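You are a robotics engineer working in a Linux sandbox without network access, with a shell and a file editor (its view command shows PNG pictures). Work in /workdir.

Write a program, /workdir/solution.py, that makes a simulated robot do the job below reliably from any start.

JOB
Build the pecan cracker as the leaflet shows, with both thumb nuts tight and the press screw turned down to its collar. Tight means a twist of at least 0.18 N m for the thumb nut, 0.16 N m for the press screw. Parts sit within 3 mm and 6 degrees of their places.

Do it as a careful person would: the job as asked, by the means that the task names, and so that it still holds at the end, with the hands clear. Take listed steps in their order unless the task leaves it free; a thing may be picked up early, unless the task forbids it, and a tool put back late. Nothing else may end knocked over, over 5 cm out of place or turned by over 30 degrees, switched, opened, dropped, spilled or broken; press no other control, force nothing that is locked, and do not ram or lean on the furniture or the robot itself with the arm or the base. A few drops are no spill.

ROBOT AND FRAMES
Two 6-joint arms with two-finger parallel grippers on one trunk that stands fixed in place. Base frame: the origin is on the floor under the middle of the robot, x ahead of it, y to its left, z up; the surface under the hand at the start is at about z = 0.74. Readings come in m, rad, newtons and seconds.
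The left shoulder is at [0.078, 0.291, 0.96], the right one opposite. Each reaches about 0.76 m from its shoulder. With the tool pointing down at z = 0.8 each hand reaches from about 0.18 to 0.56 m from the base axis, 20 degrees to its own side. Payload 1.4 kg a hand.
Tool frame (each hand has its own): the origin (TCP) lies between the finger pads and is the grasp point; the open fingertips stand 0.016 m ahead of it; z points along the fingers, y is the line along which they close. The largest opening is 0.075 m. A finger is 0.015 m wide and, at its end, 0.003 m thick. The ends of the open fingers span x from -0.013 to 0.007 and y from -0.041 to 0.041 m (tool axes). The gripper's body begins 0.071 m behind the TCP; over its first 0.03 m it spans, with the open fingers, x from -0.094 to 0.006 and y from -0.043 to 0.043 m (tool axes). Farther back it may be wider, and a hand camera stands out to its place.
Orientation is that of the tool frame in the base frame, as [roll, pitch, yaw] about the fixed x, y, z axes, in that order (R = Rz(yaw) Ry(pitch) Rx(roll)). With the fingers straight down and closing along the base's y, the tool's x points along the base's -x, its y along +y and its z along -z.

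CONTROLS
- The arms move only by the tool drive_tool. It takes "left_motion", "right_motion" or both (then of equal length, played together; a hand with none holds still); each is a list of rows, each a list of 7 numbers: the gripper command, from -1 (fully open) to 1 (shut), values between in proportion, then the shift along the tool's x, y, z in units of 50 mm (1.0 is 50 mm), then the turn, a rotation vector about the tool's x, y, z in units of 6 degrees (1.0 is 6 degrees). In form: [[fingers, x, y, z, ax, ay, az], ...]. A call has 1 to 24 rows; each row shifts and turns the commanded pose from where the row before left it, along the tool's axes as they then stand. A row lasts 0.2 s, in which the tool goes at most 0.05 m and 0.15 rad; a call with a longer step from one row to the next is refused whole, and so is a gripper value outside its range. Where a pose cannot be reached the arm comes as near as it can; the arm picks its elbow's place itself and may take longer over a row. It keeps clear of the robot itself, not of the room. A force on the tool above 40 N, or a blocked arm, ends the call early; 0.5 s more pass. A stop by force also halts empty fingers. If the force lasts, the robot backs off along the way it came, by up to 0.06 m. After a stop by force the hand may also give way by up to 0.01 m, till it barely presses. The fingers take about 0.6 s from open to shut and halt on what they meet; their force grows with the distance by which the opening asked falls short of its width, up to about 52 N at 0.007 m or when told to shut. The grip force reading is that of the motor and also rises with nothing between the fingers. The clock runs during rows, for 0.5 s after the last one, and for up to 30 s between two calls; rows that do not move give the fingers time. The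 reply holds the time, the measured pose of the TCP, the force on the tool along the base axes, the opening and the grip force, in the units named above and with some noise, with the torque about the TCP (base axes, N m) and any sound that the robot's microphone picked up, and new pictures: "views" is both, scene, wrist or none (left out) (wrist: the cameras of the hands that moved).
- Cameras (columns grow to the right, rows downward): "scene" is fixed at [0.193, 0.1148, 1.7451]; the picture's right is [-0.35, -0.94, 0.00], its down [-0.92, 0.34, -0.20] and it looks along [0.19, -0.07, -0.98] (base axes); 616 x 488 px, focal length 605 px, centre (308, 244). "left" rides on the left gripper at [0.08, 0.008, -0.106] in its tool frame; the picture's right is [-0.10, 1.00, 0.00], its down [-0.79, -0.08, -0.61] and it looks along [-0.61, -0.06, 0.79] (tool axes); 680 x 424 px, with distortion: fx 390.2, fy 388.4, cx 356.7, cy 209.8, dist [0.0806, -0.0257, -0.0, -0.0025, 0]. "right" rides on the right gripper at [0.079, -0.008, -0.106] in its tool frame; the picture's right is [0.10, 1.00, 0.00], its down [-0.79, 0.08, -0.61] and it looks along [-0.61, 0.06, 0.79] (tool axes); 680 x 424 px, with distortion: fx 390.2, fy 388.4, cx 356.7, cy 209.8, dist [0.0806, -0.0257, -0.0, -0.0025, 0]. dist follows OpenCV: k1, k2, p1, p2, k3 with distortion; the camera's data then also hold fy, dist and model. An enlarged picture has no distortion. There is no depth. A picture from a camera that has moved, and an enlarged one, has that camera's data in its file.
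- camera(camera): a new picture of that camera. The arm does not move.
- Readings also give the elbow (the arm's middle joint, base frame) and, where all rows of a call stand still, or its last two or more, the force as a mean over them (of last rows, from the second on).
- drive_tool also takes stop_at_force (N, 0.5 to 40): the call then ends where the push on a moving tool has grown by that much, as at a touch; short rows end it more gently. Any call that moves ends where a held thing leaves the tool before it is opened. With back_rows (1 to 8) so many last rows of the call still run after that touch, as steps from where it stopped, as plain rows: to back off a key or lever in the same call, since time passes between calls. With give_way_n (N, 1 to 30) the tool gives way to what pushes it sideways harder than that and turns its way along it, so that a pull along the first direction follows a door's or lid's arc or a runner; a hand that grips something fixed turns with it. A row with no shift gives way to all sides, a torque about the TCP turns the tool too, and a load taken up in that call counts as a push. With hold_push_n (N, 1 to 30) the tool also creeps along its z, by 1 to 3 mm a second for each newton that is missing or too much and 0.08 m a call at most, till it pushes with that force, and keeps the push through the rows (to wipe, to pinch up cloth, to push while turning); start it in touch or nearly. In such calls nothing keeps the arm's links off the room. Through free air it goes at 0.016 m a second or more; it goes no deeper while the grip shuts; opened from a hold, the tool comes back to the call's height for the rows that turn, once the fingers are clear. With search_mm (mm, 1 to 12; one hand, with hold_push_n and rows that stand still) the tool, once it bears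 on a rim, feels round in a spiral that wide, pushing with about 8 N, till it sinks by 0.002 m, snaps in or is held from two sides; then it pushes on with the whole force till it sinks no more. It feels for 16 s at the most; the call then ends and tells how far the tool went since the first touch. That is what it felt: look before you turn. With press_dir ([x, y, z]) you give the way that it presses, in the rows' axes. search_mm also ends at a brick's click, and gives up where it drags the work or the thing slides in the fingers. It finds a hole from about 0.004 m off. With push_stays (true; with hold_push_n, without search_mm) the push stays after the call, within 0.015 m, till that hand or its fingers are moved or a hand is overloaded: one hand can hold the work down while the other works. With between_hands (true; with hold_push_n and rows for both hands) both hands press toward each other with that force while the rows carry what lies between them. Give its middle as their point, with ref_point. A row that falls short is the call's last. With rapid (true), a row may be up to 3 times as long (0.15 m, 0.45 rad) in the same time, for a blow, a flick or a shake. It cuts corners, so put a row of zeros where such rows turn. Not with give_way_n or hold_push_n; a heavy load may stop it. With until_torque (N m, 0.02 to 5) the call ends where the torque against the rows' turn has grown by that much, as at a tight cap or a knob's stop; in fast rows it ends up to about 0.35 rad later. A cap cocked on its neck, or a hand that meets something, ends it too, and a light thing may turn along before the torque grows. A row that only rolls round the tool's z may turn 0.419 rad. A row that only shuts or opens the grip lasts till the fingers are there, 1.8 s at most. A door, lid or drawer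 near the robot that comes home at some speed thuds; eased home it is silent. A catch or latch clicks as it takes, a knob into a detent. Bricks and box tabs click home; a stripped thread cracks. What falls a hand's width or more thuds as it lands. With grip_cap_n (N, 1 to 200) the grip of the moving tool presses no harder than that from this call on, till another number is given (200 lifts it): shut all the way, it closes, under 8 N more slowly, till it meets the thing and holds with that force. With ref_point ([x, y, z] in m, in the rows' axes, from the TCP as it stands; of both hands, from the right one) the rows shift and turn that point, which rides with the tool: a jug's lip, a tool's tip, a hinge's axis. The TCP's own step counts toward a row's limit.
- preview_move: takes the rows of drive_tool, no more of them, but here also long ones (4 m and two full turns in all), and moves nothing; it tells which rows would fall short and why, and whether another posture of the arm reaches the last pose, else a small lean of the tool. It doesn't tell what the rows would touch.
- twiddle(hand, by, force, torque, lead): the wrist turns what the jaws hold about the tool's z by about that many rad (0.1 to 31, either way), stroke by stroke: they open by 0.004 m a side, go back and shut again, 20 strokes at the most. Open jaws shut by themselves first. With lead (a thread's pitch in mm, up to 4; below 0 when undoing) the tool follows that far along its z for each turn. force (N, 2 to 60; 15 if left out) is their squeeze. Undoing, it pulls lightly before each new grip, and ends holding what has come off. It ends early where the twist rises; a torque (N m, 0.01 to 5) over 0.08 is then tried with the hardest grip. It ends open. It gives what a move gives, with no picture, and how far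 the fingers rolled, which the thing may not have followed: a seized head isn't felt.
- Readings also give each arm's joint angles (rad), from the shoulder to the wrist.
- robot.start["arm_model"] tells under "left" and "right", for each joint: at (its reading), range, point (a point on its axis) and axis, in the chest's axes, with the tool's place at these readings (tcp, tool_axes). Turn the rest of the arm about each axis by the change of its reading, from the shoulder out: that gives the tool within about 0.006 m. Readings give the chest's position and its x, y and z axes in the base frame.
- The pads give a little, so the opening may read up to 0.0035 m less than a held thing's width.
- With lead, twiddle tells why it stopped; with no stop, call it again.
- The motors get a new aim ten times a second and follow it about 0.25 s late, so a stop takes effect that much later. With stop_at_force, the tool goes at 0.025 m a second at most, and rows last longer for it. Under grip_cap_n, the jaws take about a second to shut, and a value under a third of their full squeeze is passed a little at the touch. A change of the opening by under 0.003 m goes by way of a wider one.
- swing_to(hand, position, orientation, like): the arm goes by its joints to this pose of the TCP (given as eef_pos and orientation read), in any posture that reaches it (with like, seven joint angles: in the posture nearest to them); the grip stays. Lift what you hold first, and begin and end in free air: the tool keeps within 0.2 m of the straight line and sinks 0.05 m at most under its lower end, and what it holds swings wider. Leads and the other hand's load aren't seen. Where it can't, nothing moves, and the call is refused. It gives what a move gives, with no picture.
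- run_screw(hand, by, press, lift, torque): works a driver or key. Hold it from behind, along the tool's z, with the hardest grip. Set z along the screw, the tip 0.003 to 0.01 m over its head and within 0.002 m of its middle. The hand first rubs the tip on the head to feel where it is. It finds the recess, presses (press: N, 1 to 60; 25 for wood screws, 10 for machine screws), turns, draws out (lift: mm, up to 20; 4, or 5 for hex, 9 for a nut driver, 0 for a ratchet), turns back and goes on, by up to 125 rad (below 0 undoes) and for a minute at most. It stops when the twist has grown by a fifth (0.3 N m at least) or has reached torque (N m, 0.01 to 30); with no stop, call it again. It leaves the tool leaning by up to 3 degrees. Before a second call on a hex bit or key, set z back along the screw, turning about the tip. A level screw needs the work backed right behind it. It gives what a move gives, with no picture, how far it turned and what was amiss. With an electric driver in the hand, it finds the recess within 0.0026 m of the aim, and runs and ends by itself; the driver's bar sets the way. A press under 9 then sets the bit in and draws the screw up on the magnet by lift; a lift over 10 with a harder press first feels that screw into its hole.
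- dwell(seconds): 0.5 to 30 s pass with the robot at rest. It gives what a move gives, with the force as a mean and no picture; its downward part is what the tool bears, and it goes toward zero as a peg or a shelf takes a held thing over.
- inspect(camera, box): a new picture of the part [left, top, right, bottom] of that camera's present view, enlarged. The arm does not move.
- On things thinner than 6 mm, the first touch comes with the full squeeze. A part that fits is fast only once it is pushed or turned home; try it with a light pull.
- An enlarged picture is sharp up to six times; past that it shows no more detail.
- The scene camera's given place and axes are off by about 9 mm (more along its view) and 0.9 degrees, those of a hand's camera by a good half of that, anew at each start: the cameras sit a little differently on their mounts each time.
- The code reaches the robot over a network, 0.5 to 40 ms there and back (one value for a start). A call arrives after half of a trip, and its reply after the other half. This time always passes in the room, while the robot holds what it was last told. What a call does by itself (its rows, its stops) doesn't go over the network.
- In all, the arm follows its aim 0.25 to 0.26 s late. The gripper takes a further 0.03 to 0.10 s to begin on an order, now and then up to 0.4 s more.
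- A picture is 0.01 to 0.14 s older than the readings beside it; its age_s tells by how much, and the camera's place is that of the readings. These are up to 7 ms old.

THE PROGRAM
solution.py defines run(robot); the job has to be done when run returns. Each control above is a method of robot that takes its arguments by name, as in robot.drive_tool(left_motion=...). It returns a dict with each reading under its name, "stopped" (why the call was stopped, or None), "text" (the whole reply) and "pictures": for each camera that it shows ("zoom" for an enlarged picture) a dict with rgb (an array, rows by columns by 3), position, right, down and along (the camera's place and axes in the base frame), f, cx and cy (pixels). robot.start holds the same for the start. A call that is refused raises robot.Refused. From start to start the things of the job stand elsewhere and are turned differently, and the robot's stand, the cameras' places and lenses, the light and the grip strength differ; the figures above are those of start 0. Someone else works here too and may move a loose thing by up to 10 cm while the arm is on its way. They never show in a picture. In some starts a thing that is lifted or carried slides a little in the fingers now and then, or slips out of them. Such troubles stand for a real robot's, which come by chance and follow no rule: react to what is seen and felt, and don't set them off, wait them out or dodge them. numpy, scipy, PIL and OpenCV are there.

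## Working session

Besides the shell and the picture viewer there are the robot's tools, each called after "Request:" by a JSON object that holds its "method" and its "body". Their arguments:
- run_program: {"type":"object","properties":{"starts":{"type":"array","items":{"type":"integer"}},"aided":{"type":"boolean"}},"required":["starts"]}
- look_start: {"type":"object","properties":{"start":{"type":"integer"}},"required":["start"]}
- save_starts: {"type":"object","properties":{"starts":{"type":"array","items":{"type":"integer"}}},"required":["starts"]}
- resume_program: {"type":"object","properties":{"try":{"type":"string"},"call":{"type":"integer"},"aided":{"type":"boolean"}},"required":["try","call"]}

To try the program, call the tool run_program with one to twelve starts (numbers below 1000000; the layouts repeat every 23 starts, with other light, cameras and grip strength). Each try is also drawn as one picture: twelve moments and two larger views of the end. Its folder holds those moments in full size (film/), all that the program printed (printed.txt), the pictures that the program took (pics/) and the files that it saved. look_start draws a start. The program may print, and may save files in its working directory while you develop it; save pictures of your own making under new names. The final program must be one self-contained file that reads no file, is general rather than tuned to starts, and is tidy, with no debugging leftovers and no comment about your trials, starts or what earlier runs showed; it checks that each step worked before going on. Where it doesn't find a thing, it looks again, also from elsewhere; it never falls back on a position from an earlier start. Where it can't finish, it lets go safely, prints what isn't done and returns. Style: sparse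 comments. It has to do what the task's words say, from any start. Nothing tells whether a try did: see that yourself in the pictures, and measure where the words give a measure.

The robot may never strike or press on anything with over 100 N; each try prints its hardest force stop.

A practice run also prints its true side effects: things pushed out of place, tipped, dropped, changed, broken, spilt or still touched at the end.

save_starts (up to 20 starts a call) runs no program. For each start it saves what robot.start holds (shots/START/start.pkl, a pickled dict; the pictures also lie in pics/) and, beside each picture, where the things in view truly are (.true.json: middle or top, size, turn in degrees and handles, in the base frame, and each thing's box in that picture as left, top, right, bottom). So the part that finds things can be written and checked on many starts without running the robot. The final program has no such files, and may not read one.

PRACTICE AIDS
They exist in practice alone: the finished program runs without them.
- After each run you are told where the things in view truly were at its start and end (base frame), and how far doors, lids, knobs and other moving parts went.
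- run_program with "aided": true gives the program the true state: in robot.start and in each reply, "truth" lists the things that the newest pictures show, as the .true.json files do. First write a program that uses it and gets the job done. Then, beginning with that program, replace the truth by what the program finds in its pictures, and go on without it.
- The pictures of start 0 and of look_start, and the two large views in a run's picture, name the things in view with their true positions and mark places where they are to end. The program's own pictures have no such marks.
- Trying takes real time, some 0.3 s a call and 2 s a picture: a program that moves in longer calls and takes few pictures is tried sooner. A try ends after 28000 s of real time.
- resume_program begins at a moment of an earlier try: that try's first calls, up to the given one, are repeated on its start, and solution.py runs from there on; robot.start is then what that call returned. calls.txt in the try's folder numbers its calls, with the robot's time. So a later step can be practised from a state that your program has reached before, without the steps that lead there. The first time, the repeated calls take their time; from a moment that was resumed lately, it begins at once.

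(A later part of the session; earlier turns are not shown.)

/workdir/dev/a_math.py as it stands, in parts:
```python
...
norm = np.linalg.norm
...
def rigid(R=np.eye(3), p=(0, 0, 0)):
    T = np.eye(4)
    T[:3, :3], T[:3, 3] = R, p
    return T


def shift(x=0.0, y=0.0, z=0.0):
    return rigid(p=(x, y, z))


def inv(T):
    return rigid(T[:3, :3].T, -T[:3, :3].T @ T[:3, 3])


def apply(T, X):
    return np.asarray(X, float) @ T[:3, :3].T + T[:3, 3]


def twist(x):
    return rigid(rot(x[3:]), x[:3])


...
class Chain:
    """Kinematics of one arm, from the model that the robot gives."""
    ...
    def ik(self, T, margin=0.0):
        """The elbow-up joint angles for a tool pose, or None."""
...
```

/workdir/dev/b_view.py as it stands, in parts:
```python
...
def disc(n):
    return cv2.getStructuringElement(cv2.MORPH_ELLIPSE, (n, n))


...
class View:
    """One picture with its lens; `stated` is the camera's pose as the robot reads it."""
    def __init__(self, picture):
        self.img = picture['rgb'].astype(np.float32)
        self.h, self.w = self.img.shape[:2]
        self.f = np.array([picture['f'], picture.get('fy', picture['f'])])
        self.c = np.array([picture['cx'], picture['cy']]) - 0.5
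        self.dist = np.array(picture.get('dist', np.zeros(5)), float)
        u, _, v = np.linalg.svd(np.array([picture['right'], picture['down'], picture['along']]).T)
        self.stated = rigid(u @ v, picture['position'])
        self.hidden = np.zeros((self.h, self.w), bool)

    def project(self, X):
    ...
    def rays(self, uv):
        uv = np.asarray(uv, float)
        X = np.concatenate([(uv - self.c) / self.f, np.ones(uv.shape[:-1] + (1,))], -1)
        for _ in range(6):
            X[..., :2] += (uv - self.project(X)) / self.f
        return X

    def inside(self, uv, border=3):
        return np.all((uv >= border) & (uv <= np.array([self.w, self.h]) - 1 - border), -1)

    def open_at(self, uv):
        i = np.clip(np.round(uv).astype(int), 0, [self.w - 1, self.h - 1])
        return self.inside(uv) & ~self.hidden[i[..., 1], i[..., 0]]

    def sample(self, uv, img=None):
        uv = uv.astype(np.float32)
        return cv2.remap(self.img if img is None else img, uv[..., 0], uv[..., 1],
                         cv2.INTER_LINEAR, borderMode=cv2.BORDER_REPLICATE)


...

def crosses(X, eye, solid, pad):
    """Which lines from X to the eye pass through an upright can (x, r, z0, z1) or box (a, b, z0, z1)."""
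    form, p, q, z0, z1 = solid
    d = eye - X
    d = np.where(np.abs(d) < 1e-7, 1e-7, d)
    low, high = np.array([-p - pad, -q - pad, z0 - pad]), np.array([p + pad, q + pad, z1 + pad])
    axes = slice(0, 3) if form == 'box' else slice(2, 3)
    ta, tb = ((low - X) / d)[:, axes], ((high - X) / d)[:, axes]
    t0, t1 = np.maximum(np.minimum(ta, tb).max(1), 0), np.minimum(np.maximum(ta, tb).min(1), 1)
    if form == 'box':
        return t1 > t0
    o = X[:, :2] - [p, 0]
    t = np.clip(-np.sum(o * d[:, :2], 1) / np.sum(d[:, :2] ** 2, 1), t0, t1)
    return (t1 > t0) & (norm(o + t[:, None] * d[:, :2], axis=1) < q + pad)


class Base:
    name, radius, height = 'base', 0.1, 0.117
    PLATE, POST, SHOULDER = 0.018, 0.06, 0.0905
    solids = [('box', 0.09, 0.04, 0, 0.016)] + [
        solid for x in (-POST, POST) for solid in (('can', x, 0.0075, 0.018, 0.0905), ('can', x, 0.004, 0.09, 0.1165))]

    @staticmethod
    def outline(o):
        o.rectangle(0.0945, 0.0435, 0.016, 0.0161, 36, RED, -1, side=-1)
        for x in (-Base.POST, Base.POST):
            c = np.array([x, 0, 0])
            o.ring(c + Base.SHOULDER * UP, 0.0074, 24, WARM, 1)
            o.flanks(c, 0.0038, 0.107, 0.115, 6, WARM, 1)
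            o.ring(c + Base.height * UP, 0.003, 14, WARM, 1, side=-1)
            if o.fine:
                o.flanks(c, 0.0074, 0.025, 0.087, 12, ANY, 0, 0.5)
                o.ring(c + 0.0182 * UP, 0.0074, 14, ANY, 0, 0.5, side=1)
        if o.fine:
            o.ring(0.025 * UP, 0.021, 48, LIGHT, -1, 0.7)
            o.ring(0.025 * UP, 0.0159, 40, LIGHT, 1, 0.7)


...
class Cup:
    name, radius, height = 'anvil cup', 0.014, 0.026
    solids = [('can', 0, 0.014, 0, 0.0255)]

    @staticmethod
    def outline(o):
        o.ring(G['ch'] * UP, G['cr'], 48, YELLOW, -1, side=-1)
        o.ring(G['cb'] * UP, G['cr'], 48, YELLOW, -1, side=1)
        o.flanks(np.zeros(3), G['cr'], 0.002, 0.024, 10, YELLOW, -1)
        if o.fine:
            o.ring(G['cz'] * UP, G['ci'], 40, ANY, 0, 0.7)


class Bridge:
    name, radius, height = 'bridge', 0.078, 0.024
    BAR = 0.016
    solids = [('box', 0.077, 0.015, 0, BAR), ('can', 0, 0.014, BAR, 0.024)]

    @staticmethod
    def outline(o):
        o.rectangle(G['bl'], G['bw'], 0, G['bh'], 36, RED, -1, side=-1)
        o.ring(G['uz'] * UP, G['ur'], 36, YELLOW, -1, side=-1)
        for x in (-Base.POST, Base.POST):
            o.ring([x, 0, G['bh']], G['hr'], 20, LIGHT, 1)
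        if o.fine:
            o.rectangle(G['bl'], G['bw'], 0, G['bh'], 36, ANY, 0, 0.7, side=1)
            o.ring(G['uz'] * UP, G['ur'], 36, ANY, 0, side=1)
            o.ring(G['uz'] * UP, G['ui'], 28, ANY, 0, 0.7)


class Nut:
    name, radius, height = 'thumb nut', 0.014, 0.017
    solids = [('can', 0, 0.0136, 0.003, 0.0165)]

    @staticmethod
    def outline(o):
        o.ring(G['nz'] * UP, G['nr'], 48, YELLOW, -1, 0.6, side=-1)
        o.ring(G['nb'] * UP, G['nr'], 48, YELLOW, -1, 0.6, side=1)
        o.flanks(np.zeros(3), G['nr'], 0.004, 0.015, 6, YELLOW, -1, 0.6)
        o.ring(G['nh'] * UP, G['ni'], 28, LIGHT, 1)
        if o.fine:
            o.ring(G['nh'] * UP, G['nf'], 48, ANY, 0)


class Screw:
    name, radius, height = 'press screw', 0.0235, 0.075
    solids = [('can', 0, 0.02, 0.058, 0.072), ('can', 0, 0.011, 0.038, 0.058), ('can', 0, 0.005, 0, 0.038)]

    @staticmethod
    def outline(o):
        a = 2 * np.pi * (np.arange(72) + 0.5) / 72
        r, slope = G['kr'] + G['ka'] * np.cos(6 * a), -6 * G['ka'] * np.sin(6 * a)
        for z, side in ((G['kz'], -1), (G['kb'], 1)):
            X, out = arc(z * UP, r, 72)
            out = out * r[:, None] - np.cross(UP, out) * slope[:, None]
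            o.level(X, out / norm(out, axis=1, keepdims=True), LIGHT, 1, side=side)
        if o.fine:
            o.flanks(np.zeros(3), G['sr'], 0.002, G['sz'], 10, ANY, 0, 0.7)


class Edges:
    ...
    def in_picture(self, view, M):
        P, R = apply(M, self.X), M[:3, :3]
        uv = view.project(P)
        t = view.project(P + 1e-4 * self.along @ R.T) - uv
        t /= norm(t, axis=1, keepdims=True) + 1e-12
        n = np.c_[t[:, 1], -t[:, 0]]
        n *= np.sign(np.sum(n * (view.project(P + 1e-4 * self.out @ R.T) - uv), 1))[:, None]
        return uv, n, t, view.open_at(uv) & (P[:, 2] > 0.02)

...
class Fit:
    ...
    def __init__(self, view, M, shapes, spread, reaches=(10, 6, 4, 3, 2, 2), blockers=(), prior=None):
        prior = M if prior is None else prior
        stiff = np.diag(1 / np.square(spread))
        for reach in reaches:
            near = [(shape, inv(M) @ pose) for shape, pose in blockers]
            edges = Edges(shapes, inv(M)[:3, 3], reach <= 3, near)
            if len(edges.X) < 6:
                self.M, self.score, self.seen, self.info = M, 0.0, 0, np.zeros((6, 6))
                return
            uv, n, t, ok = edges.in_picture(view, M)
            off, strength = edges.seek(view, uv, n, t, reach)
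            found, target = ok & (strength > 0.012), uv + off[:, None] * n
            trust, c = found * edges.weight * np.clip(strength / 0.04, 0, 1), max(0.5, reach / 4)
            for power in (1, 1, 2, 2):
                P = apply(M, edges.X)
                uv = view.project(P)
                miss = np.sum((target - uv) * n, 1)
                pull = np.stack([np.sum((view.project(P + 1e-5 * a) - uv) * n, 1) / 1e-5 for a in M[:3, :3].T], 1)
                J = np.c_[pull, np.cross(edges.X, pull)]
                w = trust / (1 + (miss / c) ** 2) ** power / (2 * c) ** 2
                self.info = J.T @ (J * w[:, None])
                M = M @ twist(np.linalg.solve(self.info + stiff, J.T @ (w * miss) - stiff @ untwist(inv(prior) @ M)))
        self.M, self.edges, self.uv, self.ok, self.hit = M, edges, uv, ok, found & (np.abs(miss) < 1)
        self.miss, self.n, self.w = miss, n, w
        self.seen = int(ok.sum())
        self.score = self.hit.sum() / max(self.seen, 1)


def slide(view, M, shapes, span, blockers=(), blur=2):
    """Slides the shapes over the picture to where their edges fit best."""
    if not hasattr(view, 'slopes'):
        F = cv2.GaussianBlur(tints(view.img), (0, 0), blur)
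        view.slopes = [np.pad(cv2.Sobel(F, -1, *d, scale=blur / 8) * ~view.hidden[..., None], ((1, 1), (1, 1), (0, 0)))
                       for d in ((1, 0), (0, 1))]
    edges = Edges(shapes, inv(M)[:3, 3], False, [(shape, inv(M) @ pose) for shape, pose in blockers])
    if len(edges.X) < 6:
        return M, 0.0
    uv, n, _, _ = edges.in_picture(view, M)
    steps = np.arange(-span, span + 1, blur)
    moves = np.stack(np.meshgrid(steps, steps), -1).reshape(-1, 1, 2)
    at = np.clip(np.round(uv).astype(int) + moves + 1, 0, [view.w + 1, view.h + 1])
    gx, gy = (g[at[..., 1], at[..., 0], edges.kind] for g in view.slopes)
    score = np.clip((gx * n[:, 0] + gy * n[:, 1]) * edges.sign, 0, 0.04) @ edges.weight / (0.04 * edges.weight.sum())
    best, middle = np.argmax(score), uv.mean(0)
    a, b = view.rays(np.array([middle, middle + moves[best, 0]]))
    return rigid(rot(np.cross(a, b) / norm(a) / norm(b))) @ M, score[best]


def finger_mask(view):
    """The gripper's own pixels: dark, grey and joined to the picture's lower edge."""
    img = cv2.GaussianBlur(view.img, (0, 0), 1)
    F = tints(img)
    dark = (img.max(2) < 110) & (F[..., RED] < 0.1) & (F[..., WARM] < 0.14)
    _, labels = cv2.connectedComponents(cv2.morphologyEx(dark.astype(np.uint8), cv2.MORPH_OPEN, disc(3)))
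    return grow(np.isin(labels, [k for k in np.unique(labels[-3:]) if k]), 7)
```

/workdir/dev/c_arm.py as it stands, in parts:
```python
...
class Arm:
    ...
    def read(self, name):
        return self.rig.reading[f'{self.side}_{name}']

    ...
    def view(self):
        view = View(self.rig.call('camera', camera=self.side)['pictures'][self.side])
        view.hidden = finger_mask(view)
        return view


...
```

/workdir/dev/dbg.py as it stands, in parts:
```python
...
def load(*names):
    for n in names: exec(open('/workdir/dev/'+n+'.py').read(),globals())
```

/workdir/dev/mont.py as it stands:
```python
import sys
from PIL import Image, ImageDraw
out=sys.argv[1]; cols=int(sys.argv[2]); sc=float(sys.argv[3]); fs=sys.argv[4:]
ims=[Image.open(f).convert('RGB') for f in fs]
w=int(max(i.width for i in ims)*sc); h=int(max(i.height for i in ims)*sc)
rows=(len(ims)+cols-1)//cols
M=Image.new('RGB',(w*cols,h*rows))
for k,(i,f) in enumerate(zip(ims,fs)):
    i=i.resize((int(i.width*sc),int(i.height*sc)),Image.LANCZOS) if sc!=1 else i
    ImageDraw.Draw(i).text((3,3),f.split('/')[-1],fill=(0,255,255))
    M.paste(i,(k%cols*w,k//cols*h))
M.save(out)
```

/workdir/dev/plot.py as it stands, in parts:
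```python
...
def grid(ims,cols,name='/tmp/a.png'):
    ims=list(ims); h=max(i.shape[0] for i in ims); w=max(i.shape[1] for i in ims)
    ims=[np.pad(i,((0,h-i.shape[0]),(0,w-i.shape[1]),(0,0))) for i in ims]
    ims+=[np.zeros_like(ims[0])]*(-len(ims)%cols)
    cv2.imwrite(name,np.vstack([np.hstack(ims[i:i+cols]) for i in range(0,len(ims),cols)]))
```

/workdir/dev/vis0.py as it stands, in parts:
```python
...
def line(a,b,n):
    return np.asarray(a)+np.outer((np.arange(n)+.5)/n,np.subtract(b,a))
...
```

View /tmp/a.png

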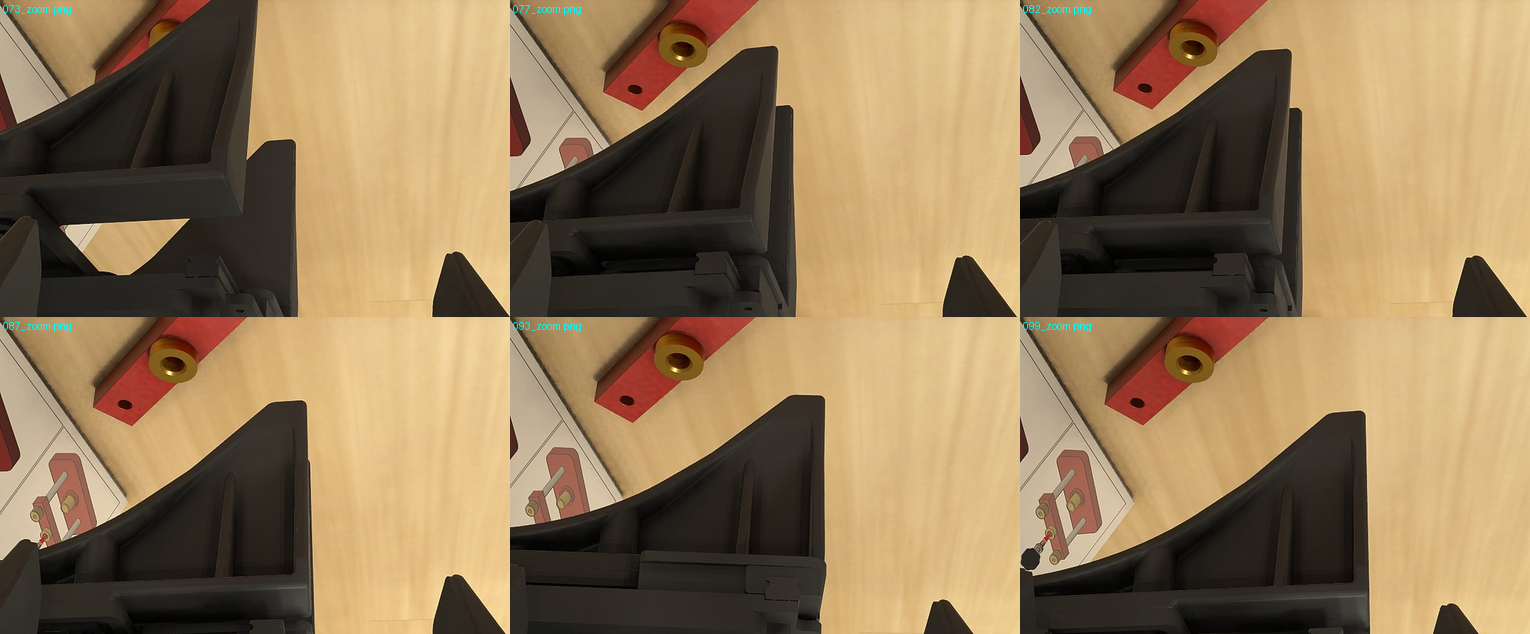

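```bash
cd /workdir/dev; cat > ld.py <<'E'
for n in ('a_math','b_view','c_arm','dbg'): exec(open('/workdir/dev/'+n+'.py').read())
from plot import *
def mm(v):
    v = np.asarray(v); return np.r_[v[:3] * 1e3, np.degrees(v[3:])]
def log(run=None):
    p=sorted(glob.glob('/workdir/runs/'+(run or '')+'*/log.pkl'))[-1]; print(p); return pickle.load(open(p,'rb'))
START=pickle.load(open('/workdir/shots/0/start.pkl','rb'))
CH={s:Chain(START['arm_model'][s],shift(0,0,.96)) for s in ('left','right')}
np.set_printoptions(precision=2, suppress=True, linewidth=200)
E
cat > t15.py <<'E'
exec(open('ld.py').read())
L=log('009')
for i,l in enumerate(L):
    if i>52:
        a=l['arms']['left']; print(i,l['name'],list(l['kw'])[:1],np.degrees(a['q']),np.degrees(CH['left'].ik(a['aim'])), l['r']['text'][:150].replace('\n',' | ') if 'clock' not in l['r']['text'][:6] else '')
ims=[]
for i,l in enumerate(L):
    if l['name']=='inspect':
        v=View(l['pics']['zoom']); cam=l['arms']['right']['cam']; T=inv(l['arms']['left']['pose'])@cam; w=l['r']['left_gripper_width']
        xs,zs=np.meshgrid(np.arange(-.06,.02,.0002),np.arange(-.05,.03,.0002))
        y=np.sign(T[1,3])*(w/2+.002)
        uv=v.project(apply(inv(T),np.stack([xs,xs*0+y,zs],-1))); im=v.sample(uv).astype(np.uint8)[...,::-1].copy()
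        for k in range(0,400,50): cv2.line(im,(k,0),(k,400),(0,255,0) if k==300 else (90,140,90)); cv2.line(im,(0,k),(400,k),(0,255,0) if k==250 else (90,140,90))
        ims.append(im)
grid(ims,3)
E
python3 t15.py
```

```text
/workdir/runs/009_start3/log.pkl
53 drive_tool ['left_motion'] [37.41 40.32 63.91 78.05 89.31 39.61] [37.78 41.42 63.19 78.35 90.   40.3 ] 
54 drive_tool ['right_motion'] [37.44 40.37 63.73 78.18 89.31 39.67] [37.78 41.42 63.19 78.35 90.   40.3 ] 
55 drive_tool ['right_motion'] [37.46 40.41 63.64 78.21 89.32 39.6 ] [37.78 41.42 63.19 78.35 90.   40.3 ] 
56 camera ['camera'] [37.46 40.41 63.64 78.21 89.32 39.6 ] [37.78 41.42 63.19 78.35 90.   40.3 ] taken
57 inspect ['camera'] [37.46 40.41 63.64 78.21 89.32 39.6 ] [37.78 41.42 63.19 78.35 90.   40.3 ] 2.64 times; it has an f, cx and cy of its own
58 drive_tool ['left_motion'] [37.16 40.12 64.17 77.64 89.82 39.61] [37.78 41.42 63.19 78.35 90.   40.3 ] 
59 drive_tool ['left_motion'] [37.22 40.11 64.18 77.63 90.17 39.69] [37.12 38.33 64.79 77.16 90.67 40.31] 
60 camera ['camera'] [37.22 40.11 64.18 77.63 90.17 39.69] [37.12 38.33 64.79 77.16 90.67 40.31] taken
61 inspect ['camera'] [37.22 40.11 64.18 77.63 90.17 39.69] [37.12 38.33 64.79 77.16 90.67 40.31] 2.64 times; it has an f, cx and cy of its own
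62 drive_tool ['left_motion'] [37.49 40.33 63.94 77.89 90.09 36.94] [37.12 38.33 64.79 77.16 90.67 40.31] 
63 drive_tool ['left_motion'] [37.48 40.34 63.9  77.9  90.05 36.68] [42.01 44.3  58.39 80.3  89.3  -2.43] 
64 camera ['camera'] [37.48 40.34 63.9  77.9  90.05 36.68] [42.01 44.3  58.39 80.3  89.3  -2.43] taken
65 inspect ['camera'] [37.48 40.34 63.9  77.9  90.05 36.68] [42.01 44.3  58.39 80.3  89.3  -2.43] 2.64 times; it has an f, cx and cy of its own
66 drive_tool ['left_motion'] [39.13 35.91 67.41 77.01 91.59 36.21] [42.01 44.3  58.39 80.3  89.3  -2.43] 
67 drive_tool ['left_motion'] [39.14 35.93 67.37 77.07 91.62 35.94] [ 45.94  37.51  66.16  76.65  89.7  -42.62] 
68 camera ['camera'] [39.14 35.93 67.37 77.07 91.62 35.94] [ 45.94  37.51  66.16  76.65  89.7  -42.62] taken
69 inspect ['camera'] [39.14 35.93 67.37 77.07 91.62 35.94] [ 45.94  37.51  66.16  76.65  89.7  -42.62] 2.64 times; it has an f, cx and cy of its own
70 drive_tool ['left_motion'] [38.59 34.86 72.22 74.16 90.38 45.15] [ 45.94  37.51  66.16  76.65  89.7  -42.62] 
71 drive_tool ['left_motion'] [38.66 36.62 69.55 74.46 89.96 33.15] [ 45.1   40.15  64.81  77.75  89.51 -32.44] 
72 drive_tool ['left_motion'] [38.6  36.81 69.14 74.6  89.9  32.87] [ 45.94  40.6   64.56  77.84  89.3  -42.61] 
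73 camera ['camera'] [38.6  36.81 69.14 74.6  89.9  32.87] [ 45.94  40.6   64.56  77.84  89.3  -42.61] taken
74 inspect ['camera'] [38.6  36.81 69.14 74.6  89.9  32.87] [ 45.94  40.6   64.56  77.84  89.3  -42.61] 2.64 times; it has an f, cx and cy of its own
75 drive_tool ['left_motion'] [39.65 27.52 80.32 72.67 92.9  81.65] [ 45.94  40.6   64.56  77.84  89.3  -42.61] 
76 drive_tool ['left_motion'] [39.46 32.37 72.91 75.05 92.91 41.18] [ 44.83  32.63  73.82  73.37  90.26 -40.6 ] 
77 drive_tool ['left_motion'] [39.53 32.63 72.57 75.37 92.93 40.86] [ 47.73  31.48  75.79  73.05  90.45 -76.92] 
78 camera ['camera'] [39.53 32.63 72.57 75.37 92.93 40.86] [ 47.73  31.48  75.79  73.05  90.45 -76.92] taken
79 inspect ['camera'] [39.53 32.63 72.57 75.37 92.93 40.86] [ 47.73  31.48  75.79  73.05  90.45 -76.92] 2.64 times; it has an f, cx and cy of its own
```

View /tmp/a.png

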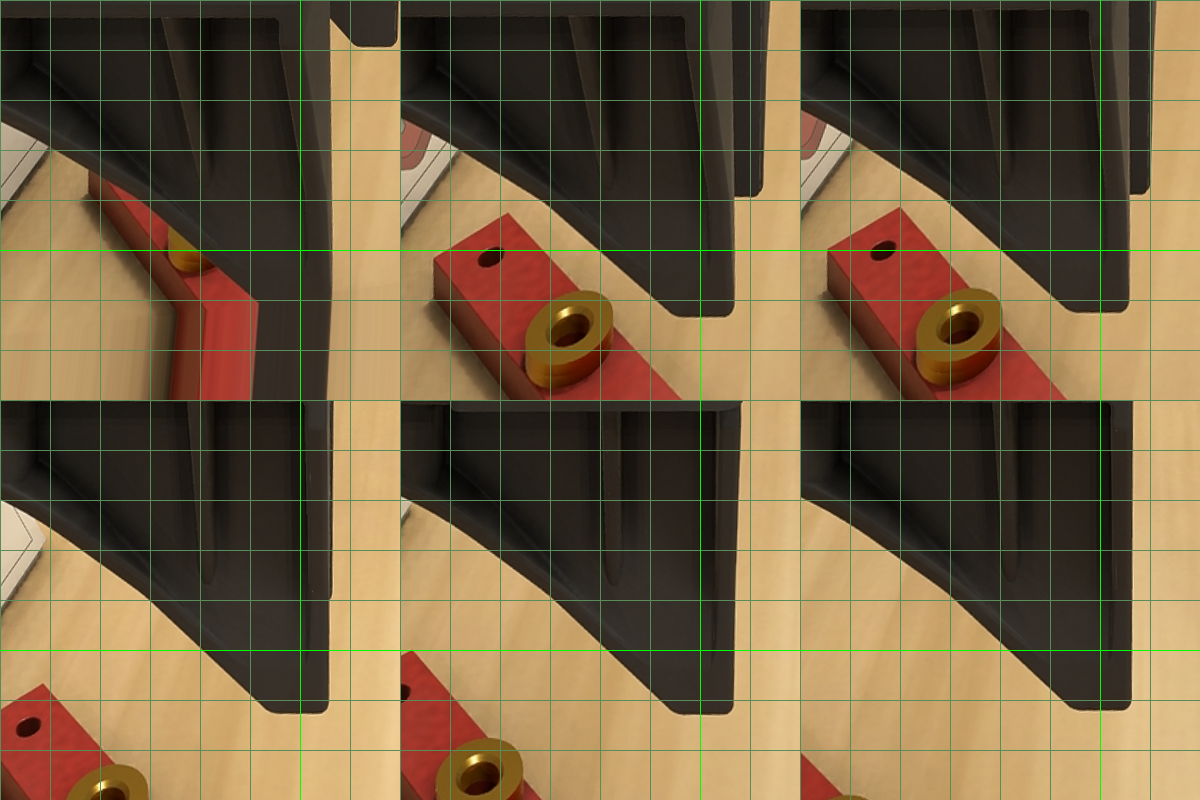

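```bash
cd /workdir/dev; cat >> b_view.py <<'E'


def fingertips(views):
    """The pixels of both fingertips, from pictures with different backgrounds, or None."""
    img = np.percentile([v.img[..., 0] for v in views], 75, axis=0).astype(np.float32)
    dark = cv2.morphologyEx((img < 0.55 * np.percentile(img[40:260, 150:550], 70)).astype(np.uint8), cv2.MORPH_OPEN, disc(3))
    labels = cv2.connectedComponents(dark)[1]
    ys, xs = np.nonzero(np.isin(labels, [k for k in np.unique(labels[290:330]) if k])[:235])
    if len(xs) < 100:
        return None
    middle, tips = (xs.min() + xs.max()) / 2, []
    for finger in (xs < middle, xs > middle):
        y = ys[finger].min()
        x = int(xs[finger][ys[finger] < y + 3].mean())
        patch = cv2.resize(cv2.getRectSubPix(img, (25, 21), (x, y + 2)), None, fx=8, fy=8, interpolation=cv2.INTER_CUBIC)
        yy, xx = np.nonzero(patch < (np.median(patch[:40]) + np.percentile(patch, 3)) / 2)
        tips.append([(xx[yy < yy.min() + 24].mean() + 0.5) / 8 - 12.5 + x, yy.min() / 8 - 8.5 + y])
    return np.array(tips)
E
cat > t16.py <<'E'
exec(open('ld.py').read())
for run in ('005_start9','005_start3'):
    L=pickle.load(open(f'../runs/{run}/log.pkl','rb'))
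    for h in ('left','right'):
        ls=[l for l in L[1:] if h in l[3]]
        vs=[View(l[3][h]) for l in ls if l[2][h+'_gripper_width']>.074]
        r=ls[0][2]; mount=inv(rigid(Rotation.from_euler('xyz',r[h+'_orientation']).as_matrix(),r[h+'_eef_pos']))@View(ls[0][3][h]).stated
        out=[]
        for sub,w in [(vs[0:6],.075),(vs[8:30:3],.075),(vs[20::3],.075)]+[([View(l[3][h])],l[2][h+'_gripper_width']) for l in ls if .01<l[2][h+'_gripper_width']<.074]:
            t=fingertips(sub)
            if t is None: continue
            d=sub[0].rays(t)@mount[:3,:3].T; d/=norm(d[:,[0,2]],axis=1,keepdims=True)
            out.append((w,d[1,1]-d[0,1])); print(run,h,w,t.ravel(),np.degrees(np.arctan2(-d[:,0],d[:,2])),(d[1,1]-d[0,1])*100)
        o=np.array(out); a=np.polyfit(o[:,1],o[:,0],1); print('dist',a[0]*1e3,'delta',-a[1]*500, 'nominal',norm(mount[[0,2],3]-[.006,.0155])*1e3,np.degrees(np.arctan2(mount[0,3]-.006,.0155-mount[2,3])))
E
python3 t16.py; cd ../shots; python3 ../dev/mont.py /tmp/a.png 4 0.6 ../pics/*scene.png 2>/dev/null || ls 0 0/*
```

```text
0/start.pkl

0:
pics
start.pkl

0/pics:
000_left.json
000_left.png
000_left.true.json
000_right.json
000_right.png
000_right.true.json
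000_scene.json
000_scene.png
000_scene.true.jsonTraceback (most recent call last):
  File "/workdir/dev/t16.py", line 10, in <module>
    t=fingertips(sub)
  File "<string>", line 337, in fingertips
cv2.error: OpenCV(4.12.0) :-1: error: (-5:Bad argument) in function 'getRectSubPix'
> Overload resolution failed:
>  - Can't parse 'center'. Sequence item with index 1 has a wrong type
>  - Can't parse 'center'. Sequence item with index 1 has a wrong type
```

```bash
cd /workdir/dev; sed -i 's/        y = ys\[finger\].min()/        y = int(ys[finger].min())/' b_view.py; python3 t16.py; cd ../shots; python3 ../dev/mont.py /tmp/a.png 4 0.62 {0..11}/pics/000_scene.png
```

```text
005_start9 left 0.075 [239.92 175.25 460.33 153.5 ] [31.25 30.81] 56.21040177042793
005_start9 left 0.075 [239.89 175.25 460.37 153.5 ] [31.25 30.81] 56.2260357968927
005_start9 left 0.075 [239.87 175.25 460.36 153.5 ] [31.25 30.81] 56.22902481141438
005_start9 left 0.0561 [255.08 165.62 432.54 156.5 ] [30.03 30.88] 45.159255966235904
005_start9 left 0.0377 [290.84 170.5  406.6  158.88] [31.16 30.89] 29.661099495207143
005_start9 left 0.019 [317.17 167.88 379.36 161.88] [31.09 30.98] 15.951704517454901
dist 138.93563245188048 delta 1.8875968754221755 nominal 141.60056301369232 31.036477411070074
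005_start9 right 0.075 [249.03 150.25 458.1  169.75] [30.44 30.66] 53.1205631384013
005_start9 right 0.075 [249.01 150.25 458.16 169.88] [30.44 30.68] 53.14760120487606
005_start9 right 0.075 [248.97 150.25 458.17 169.88] [30.44 30.68] 53.158131852869374
005_start9 right 0.0559 [275.87 153.12 433.45 167.62] [30.51 30.65] 40.14345810571823
005_start9 right 0.0379 [300.38 155.12 410.19 165.75] [30.48 30.65] 28.03066873063344
005_start9 right 0.0187 [326.14 157.88 385.29 163.25] [30.55 30.59] 15.112009675255633
dist 147.96420141912745 delta 1.8022927334137846 nominal 142.88641111673877 30.78994029625804
005_start3 left 0.075 [260.7  178.   461.74 161.38] [32.06 32.03] 51.214714568226974
005_start3 left 0.075 [260.71 177.88 461.66 161.38] [32.04 32.03] 51.190292161464235
005_start3 left 0.075 [260.68 177.88 461.62 161.38] [32.04 32.03] 51.18865873586205
005_start3 left 0.056 [284.44 175.88 436.56 163.5 ] [32.02 32.03] 38.8344995711823
005_start3 left 0.0372 [308.32 174.25 411.32 165.62] [32.06 32.03] 26.34630814170397
005_start3 left 0.0193 [342.76 166.12 388.12 167.62] [31.28 32.04] 11.478823052640049
dist 142.78457097763706 delta -0.7278182345487879 nominal 142.54976175031695 31.393118959081907
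005_start3 right 0.075 [240.07 139.62 458.46 157.88] [29.02 28.86] 55.07004562552418
005_start3 right 0.075 [240.19 139.62 458.44 157.88] [29.02 28.86] 55.03752137630046
005_start3 right 0.075 [240.15 139.62 458.42 157.88] [29.02 28.86] 55.04164496166726
005_start3 right 0.0562 [267.71 141.88 432.73 155.62] [28.97 28.84] 41.71830308438045
005_start3 right 0.0377 [293.63 144.62 408.15 154.  ] [29.02 28.91] 29.0096620925114
005_start3 right 0.0192 [320.81 146.75 382.22 151.62] [28.97 28.89] 15.571375786658729
dist 141.8050485471381 delta 1.5388952124390896 nominal 143.67720260645862 31.157777842407423
```

View /tmp/a.png

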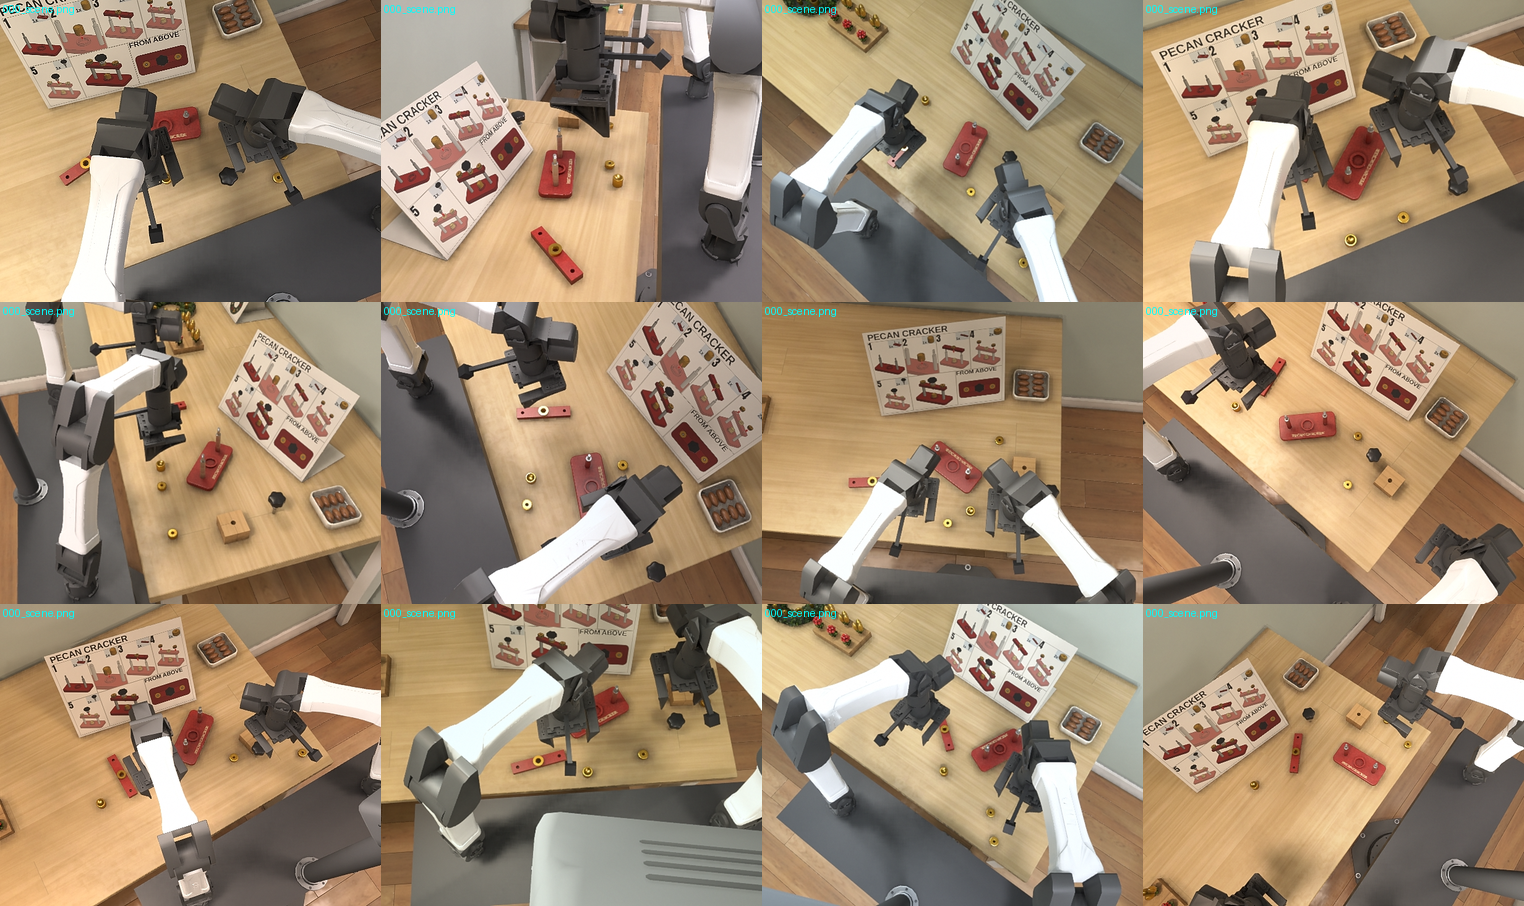

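```bash
cd /workdir/dev; python3 - <<'E'
s=open('b_view.py').read()
a=s.index('def crosses'); b=s.index('class Base:')
s=s[:a]+'''def box(a, b, z0, z1, x=0.0):
    return np.array([[1, 0, 0, x + a], [-1, 0, 0, a - x], [0, 1, 0, b], [0, -1, 0, b], [0, 0, 1, z1], [0, 0, -1, -z0]]), None


def can(r, z0, z1, x=0.0):
    return np.array([[0, 0, 1, z1], [0, 0, -1, -z0]]), (x, r)


def crosses(X, eye, solid, pad):
    """Which lines from X to the eye pass through a solid: half spaces, and for a can an upright tube."""
    planes, tube = solid
    d = eye - X
    rate = d @ planes[:, :3].T
    t = (planes[:, 3] + pad - X @ planes[:, :3].T) / np.where(np.abs(rate) < 1e-9, 1e-9, rate)
    t0, t1 = np.where(rate <= -1e-9, t, 0).max(1).clip(0), np.where(rate > -1e-9, t, 1).min(1).clip(None, 1)
    if tube is None:
        return t1 > t0
    o = X[:, :2] - [tube[0], 0]
    t = np.clip(-np.sum(o * d[:, :2], 1) / (np.sum(d[:, :2] ** 2, 1) + 1e-12), t0, t1)
    return (t1 > t0) & (norm(o + t[:, None] * d[:, :2], axis=1) < tube[1] + pad)


class Fingers:
    """The gripper as its own camera sees it, in the tool's frame."""
    END = 0.016

    def __init__(self, width):
        self.solids = [box(0.05, 0.046, -0.1, -0.052, -0.043)]
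        for s in (-1, 1):
            plate = [[1, 0, 0, 0.0065], [0, -s, 0, -width / 2], [0, 0.95 * s, 0.3, 0.95 * width / 2 + 0.0085], [0, 0, -1, 0.06]]
            self.solids += [(np.array(plate + [[0, 0, 1, self.END], [-0.69, 0, 0.72, 0.0165]]), None),
                            (np.array(plate + [[0, 0, 1, -0.005], [-0.47, 0, 0.88, 0.007]]), None)]

    @staticmethod
    def tips(width):
        return np.array([[0.006, s * (width / 2 + 0.0017), 0.0155] for s in (-1, 1)])


'''+s[b:]
s=s.replace("""[('box', 0.09, 0.04, 0, 0.016)] + [
        solid for x in (-POST, POST) for solid in (('can', x, 0.0075, 0.018, 0.0905), ('can', x, 0.004, 0.09, 0.1165))]""",
"""[box(0.09, 0.04, 0, 0.016)] + [
        solid for x in (-POST, POST) for solid in (can(0.0075, 0.018, 0.0905, x), can(0.004, 0.09, 0.1165, x))]""")
s=s.replace("[('can', 0, 0.014, 0, 0.0255)]","[can(0.014, 0, 0.0255)]").replace("[('box', 0.077, 0.015, 0, BAR), ('can', 0, 0.014, BAR, 0.024)]","[box(0.077, 0.015, 0, BAR), can(0.014, BAR, 0.024)]")
s=s.replace("[('can', 0, 0.0136, 0.003, 0.0165)]","[can(0.0136, 0.003, 0.0165)]").replace("[('can', 0, 0.02, 0.058, 0.072), ('can', 0, 0.011, 0.038, 0.058), ('can', 0, 0.005, 0, 0.038)]","[can(0.02, 0.058, 0.072), can(0.011, 0.038, 0.058), can(0.005, 0, 0.038)]")
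s=s.replace("        self.hidden = np.zeros((self.h, self.w), bool)\n","        self.blockers = []\n")
s=s.replace('''    def open_at(self, uv):
        i = np.clip(np.round(uv).astype(int), 0, [self.w - 1, self.h - 1])
        return self.inside(uv) & ~self.hidden[i[..., 1], i[..., 0]]
''','''    def hidden(self, pad=0.002):
        """The pixels that the hand and what it holds cover."""
        grid = np.stack(np.meshgrid(np.arange(1.5, self.w, 4), np.arange(1.5, self.h, 4)), -1)
        X, mask = self.rays(grid).reshape(-1, 3), np.zeros(grid.shape[:2], np.uint8)
        for shape, pose in self.blockers:
            for solid in shape.solids:
                mask |= crosses(apply(inv(pose), X), inv(pose)[:3, 3], solid, pad).reshape(mask.shape)
        return cv2.resize(mask, (self.w, self.h), interpolation=cv2.INTER_NEAREST) > 0
''')
s=s.replace("view.open_at(uv) &","view.inside(uv) &")
s=s.replace("for shape, pose in blockers]\n            edges","for shape, pose in [*view.blockers, *blockers]]\n            edges")
s=s.replace("""        view.slopes = [np.pad(cv2.Sobel(F, -1, *d, scale=blur / 8) * ~view.hidden[..., None], ((1, 1), (1, 1), (0, 0)))
                       for d in ((1, 0), (0, 1))]""","""        clear = ~view.hidden()[..., None]
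        view.slopes = [np.pad(cv2.Sobel(F, -1, *d, scale=blur / 8) * clear, ((1, 1), (1, 1), (0, 0))) for d in ((1, 0), (0, 1))]""")
a=s.index('def finger_mask'); b=s.index('def fingertips')
s=s[:a]+s[b:]
open('b_view.py','w').write(s)
E
cat > t17.py <<'E'
exec(open('ld.py').read())
from scipy.optimize import least_squares
L=pickle.load(open(f'../runs/005_start3/log.pkl','rb')); ims=[]
for h in ('left','right'):
    ls=[l for l in L[1:] if h in l[3]]
    vs=[View(l[3][h]) for l in ls if l[2][h+'_gripper_width']>.074]
    r=ls[0][2]; mount=inv(rigid(Rotation.from_euler('xyz',r[h+'_orientation']).as_matrix(),r[h+'_eef_pos']))@View(ls[0][3][h]).stated
    t=fingertips(vs[:9]); v=vs[0]
    x=least_squares(lambda x: np.r_[(v.project(apply(inv(mount@twist(x)),Fingers.tips(.075)))-t).ravel(),x/([.006]*3+[.012]*3)],np.zeros(6)).x; print(mm(x))
    for l in (ls[3],ls[-4],ls[-3]):
        v=View(l[3][h]); v.blockers=[(Fingers(l[2][h+'_gripper_width']),inv(mount@twist(x)))]
        m=v.hidden(0).astype(np.uint8); im=(255*(v.img/255)**.6).astype(np.uint8)[...,::-1].copy()
        cv2.drawContours(im,cv2.findContours(m,cv2.RETR_LIST,cv2.CHAIN_APPROX_NONE)[0],-1,(0,255,0),1); ims.append(im[100:])
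grid([ims[i] for i in (0,3,1,4,2,5)],2)
E
python3 t17.py
```

```text
[ 17.89  -4.96  73.21  -0.87   4.22 -17.08]
[ 1.87  5.02  2.06 -0.18  0.03  0.25]
```

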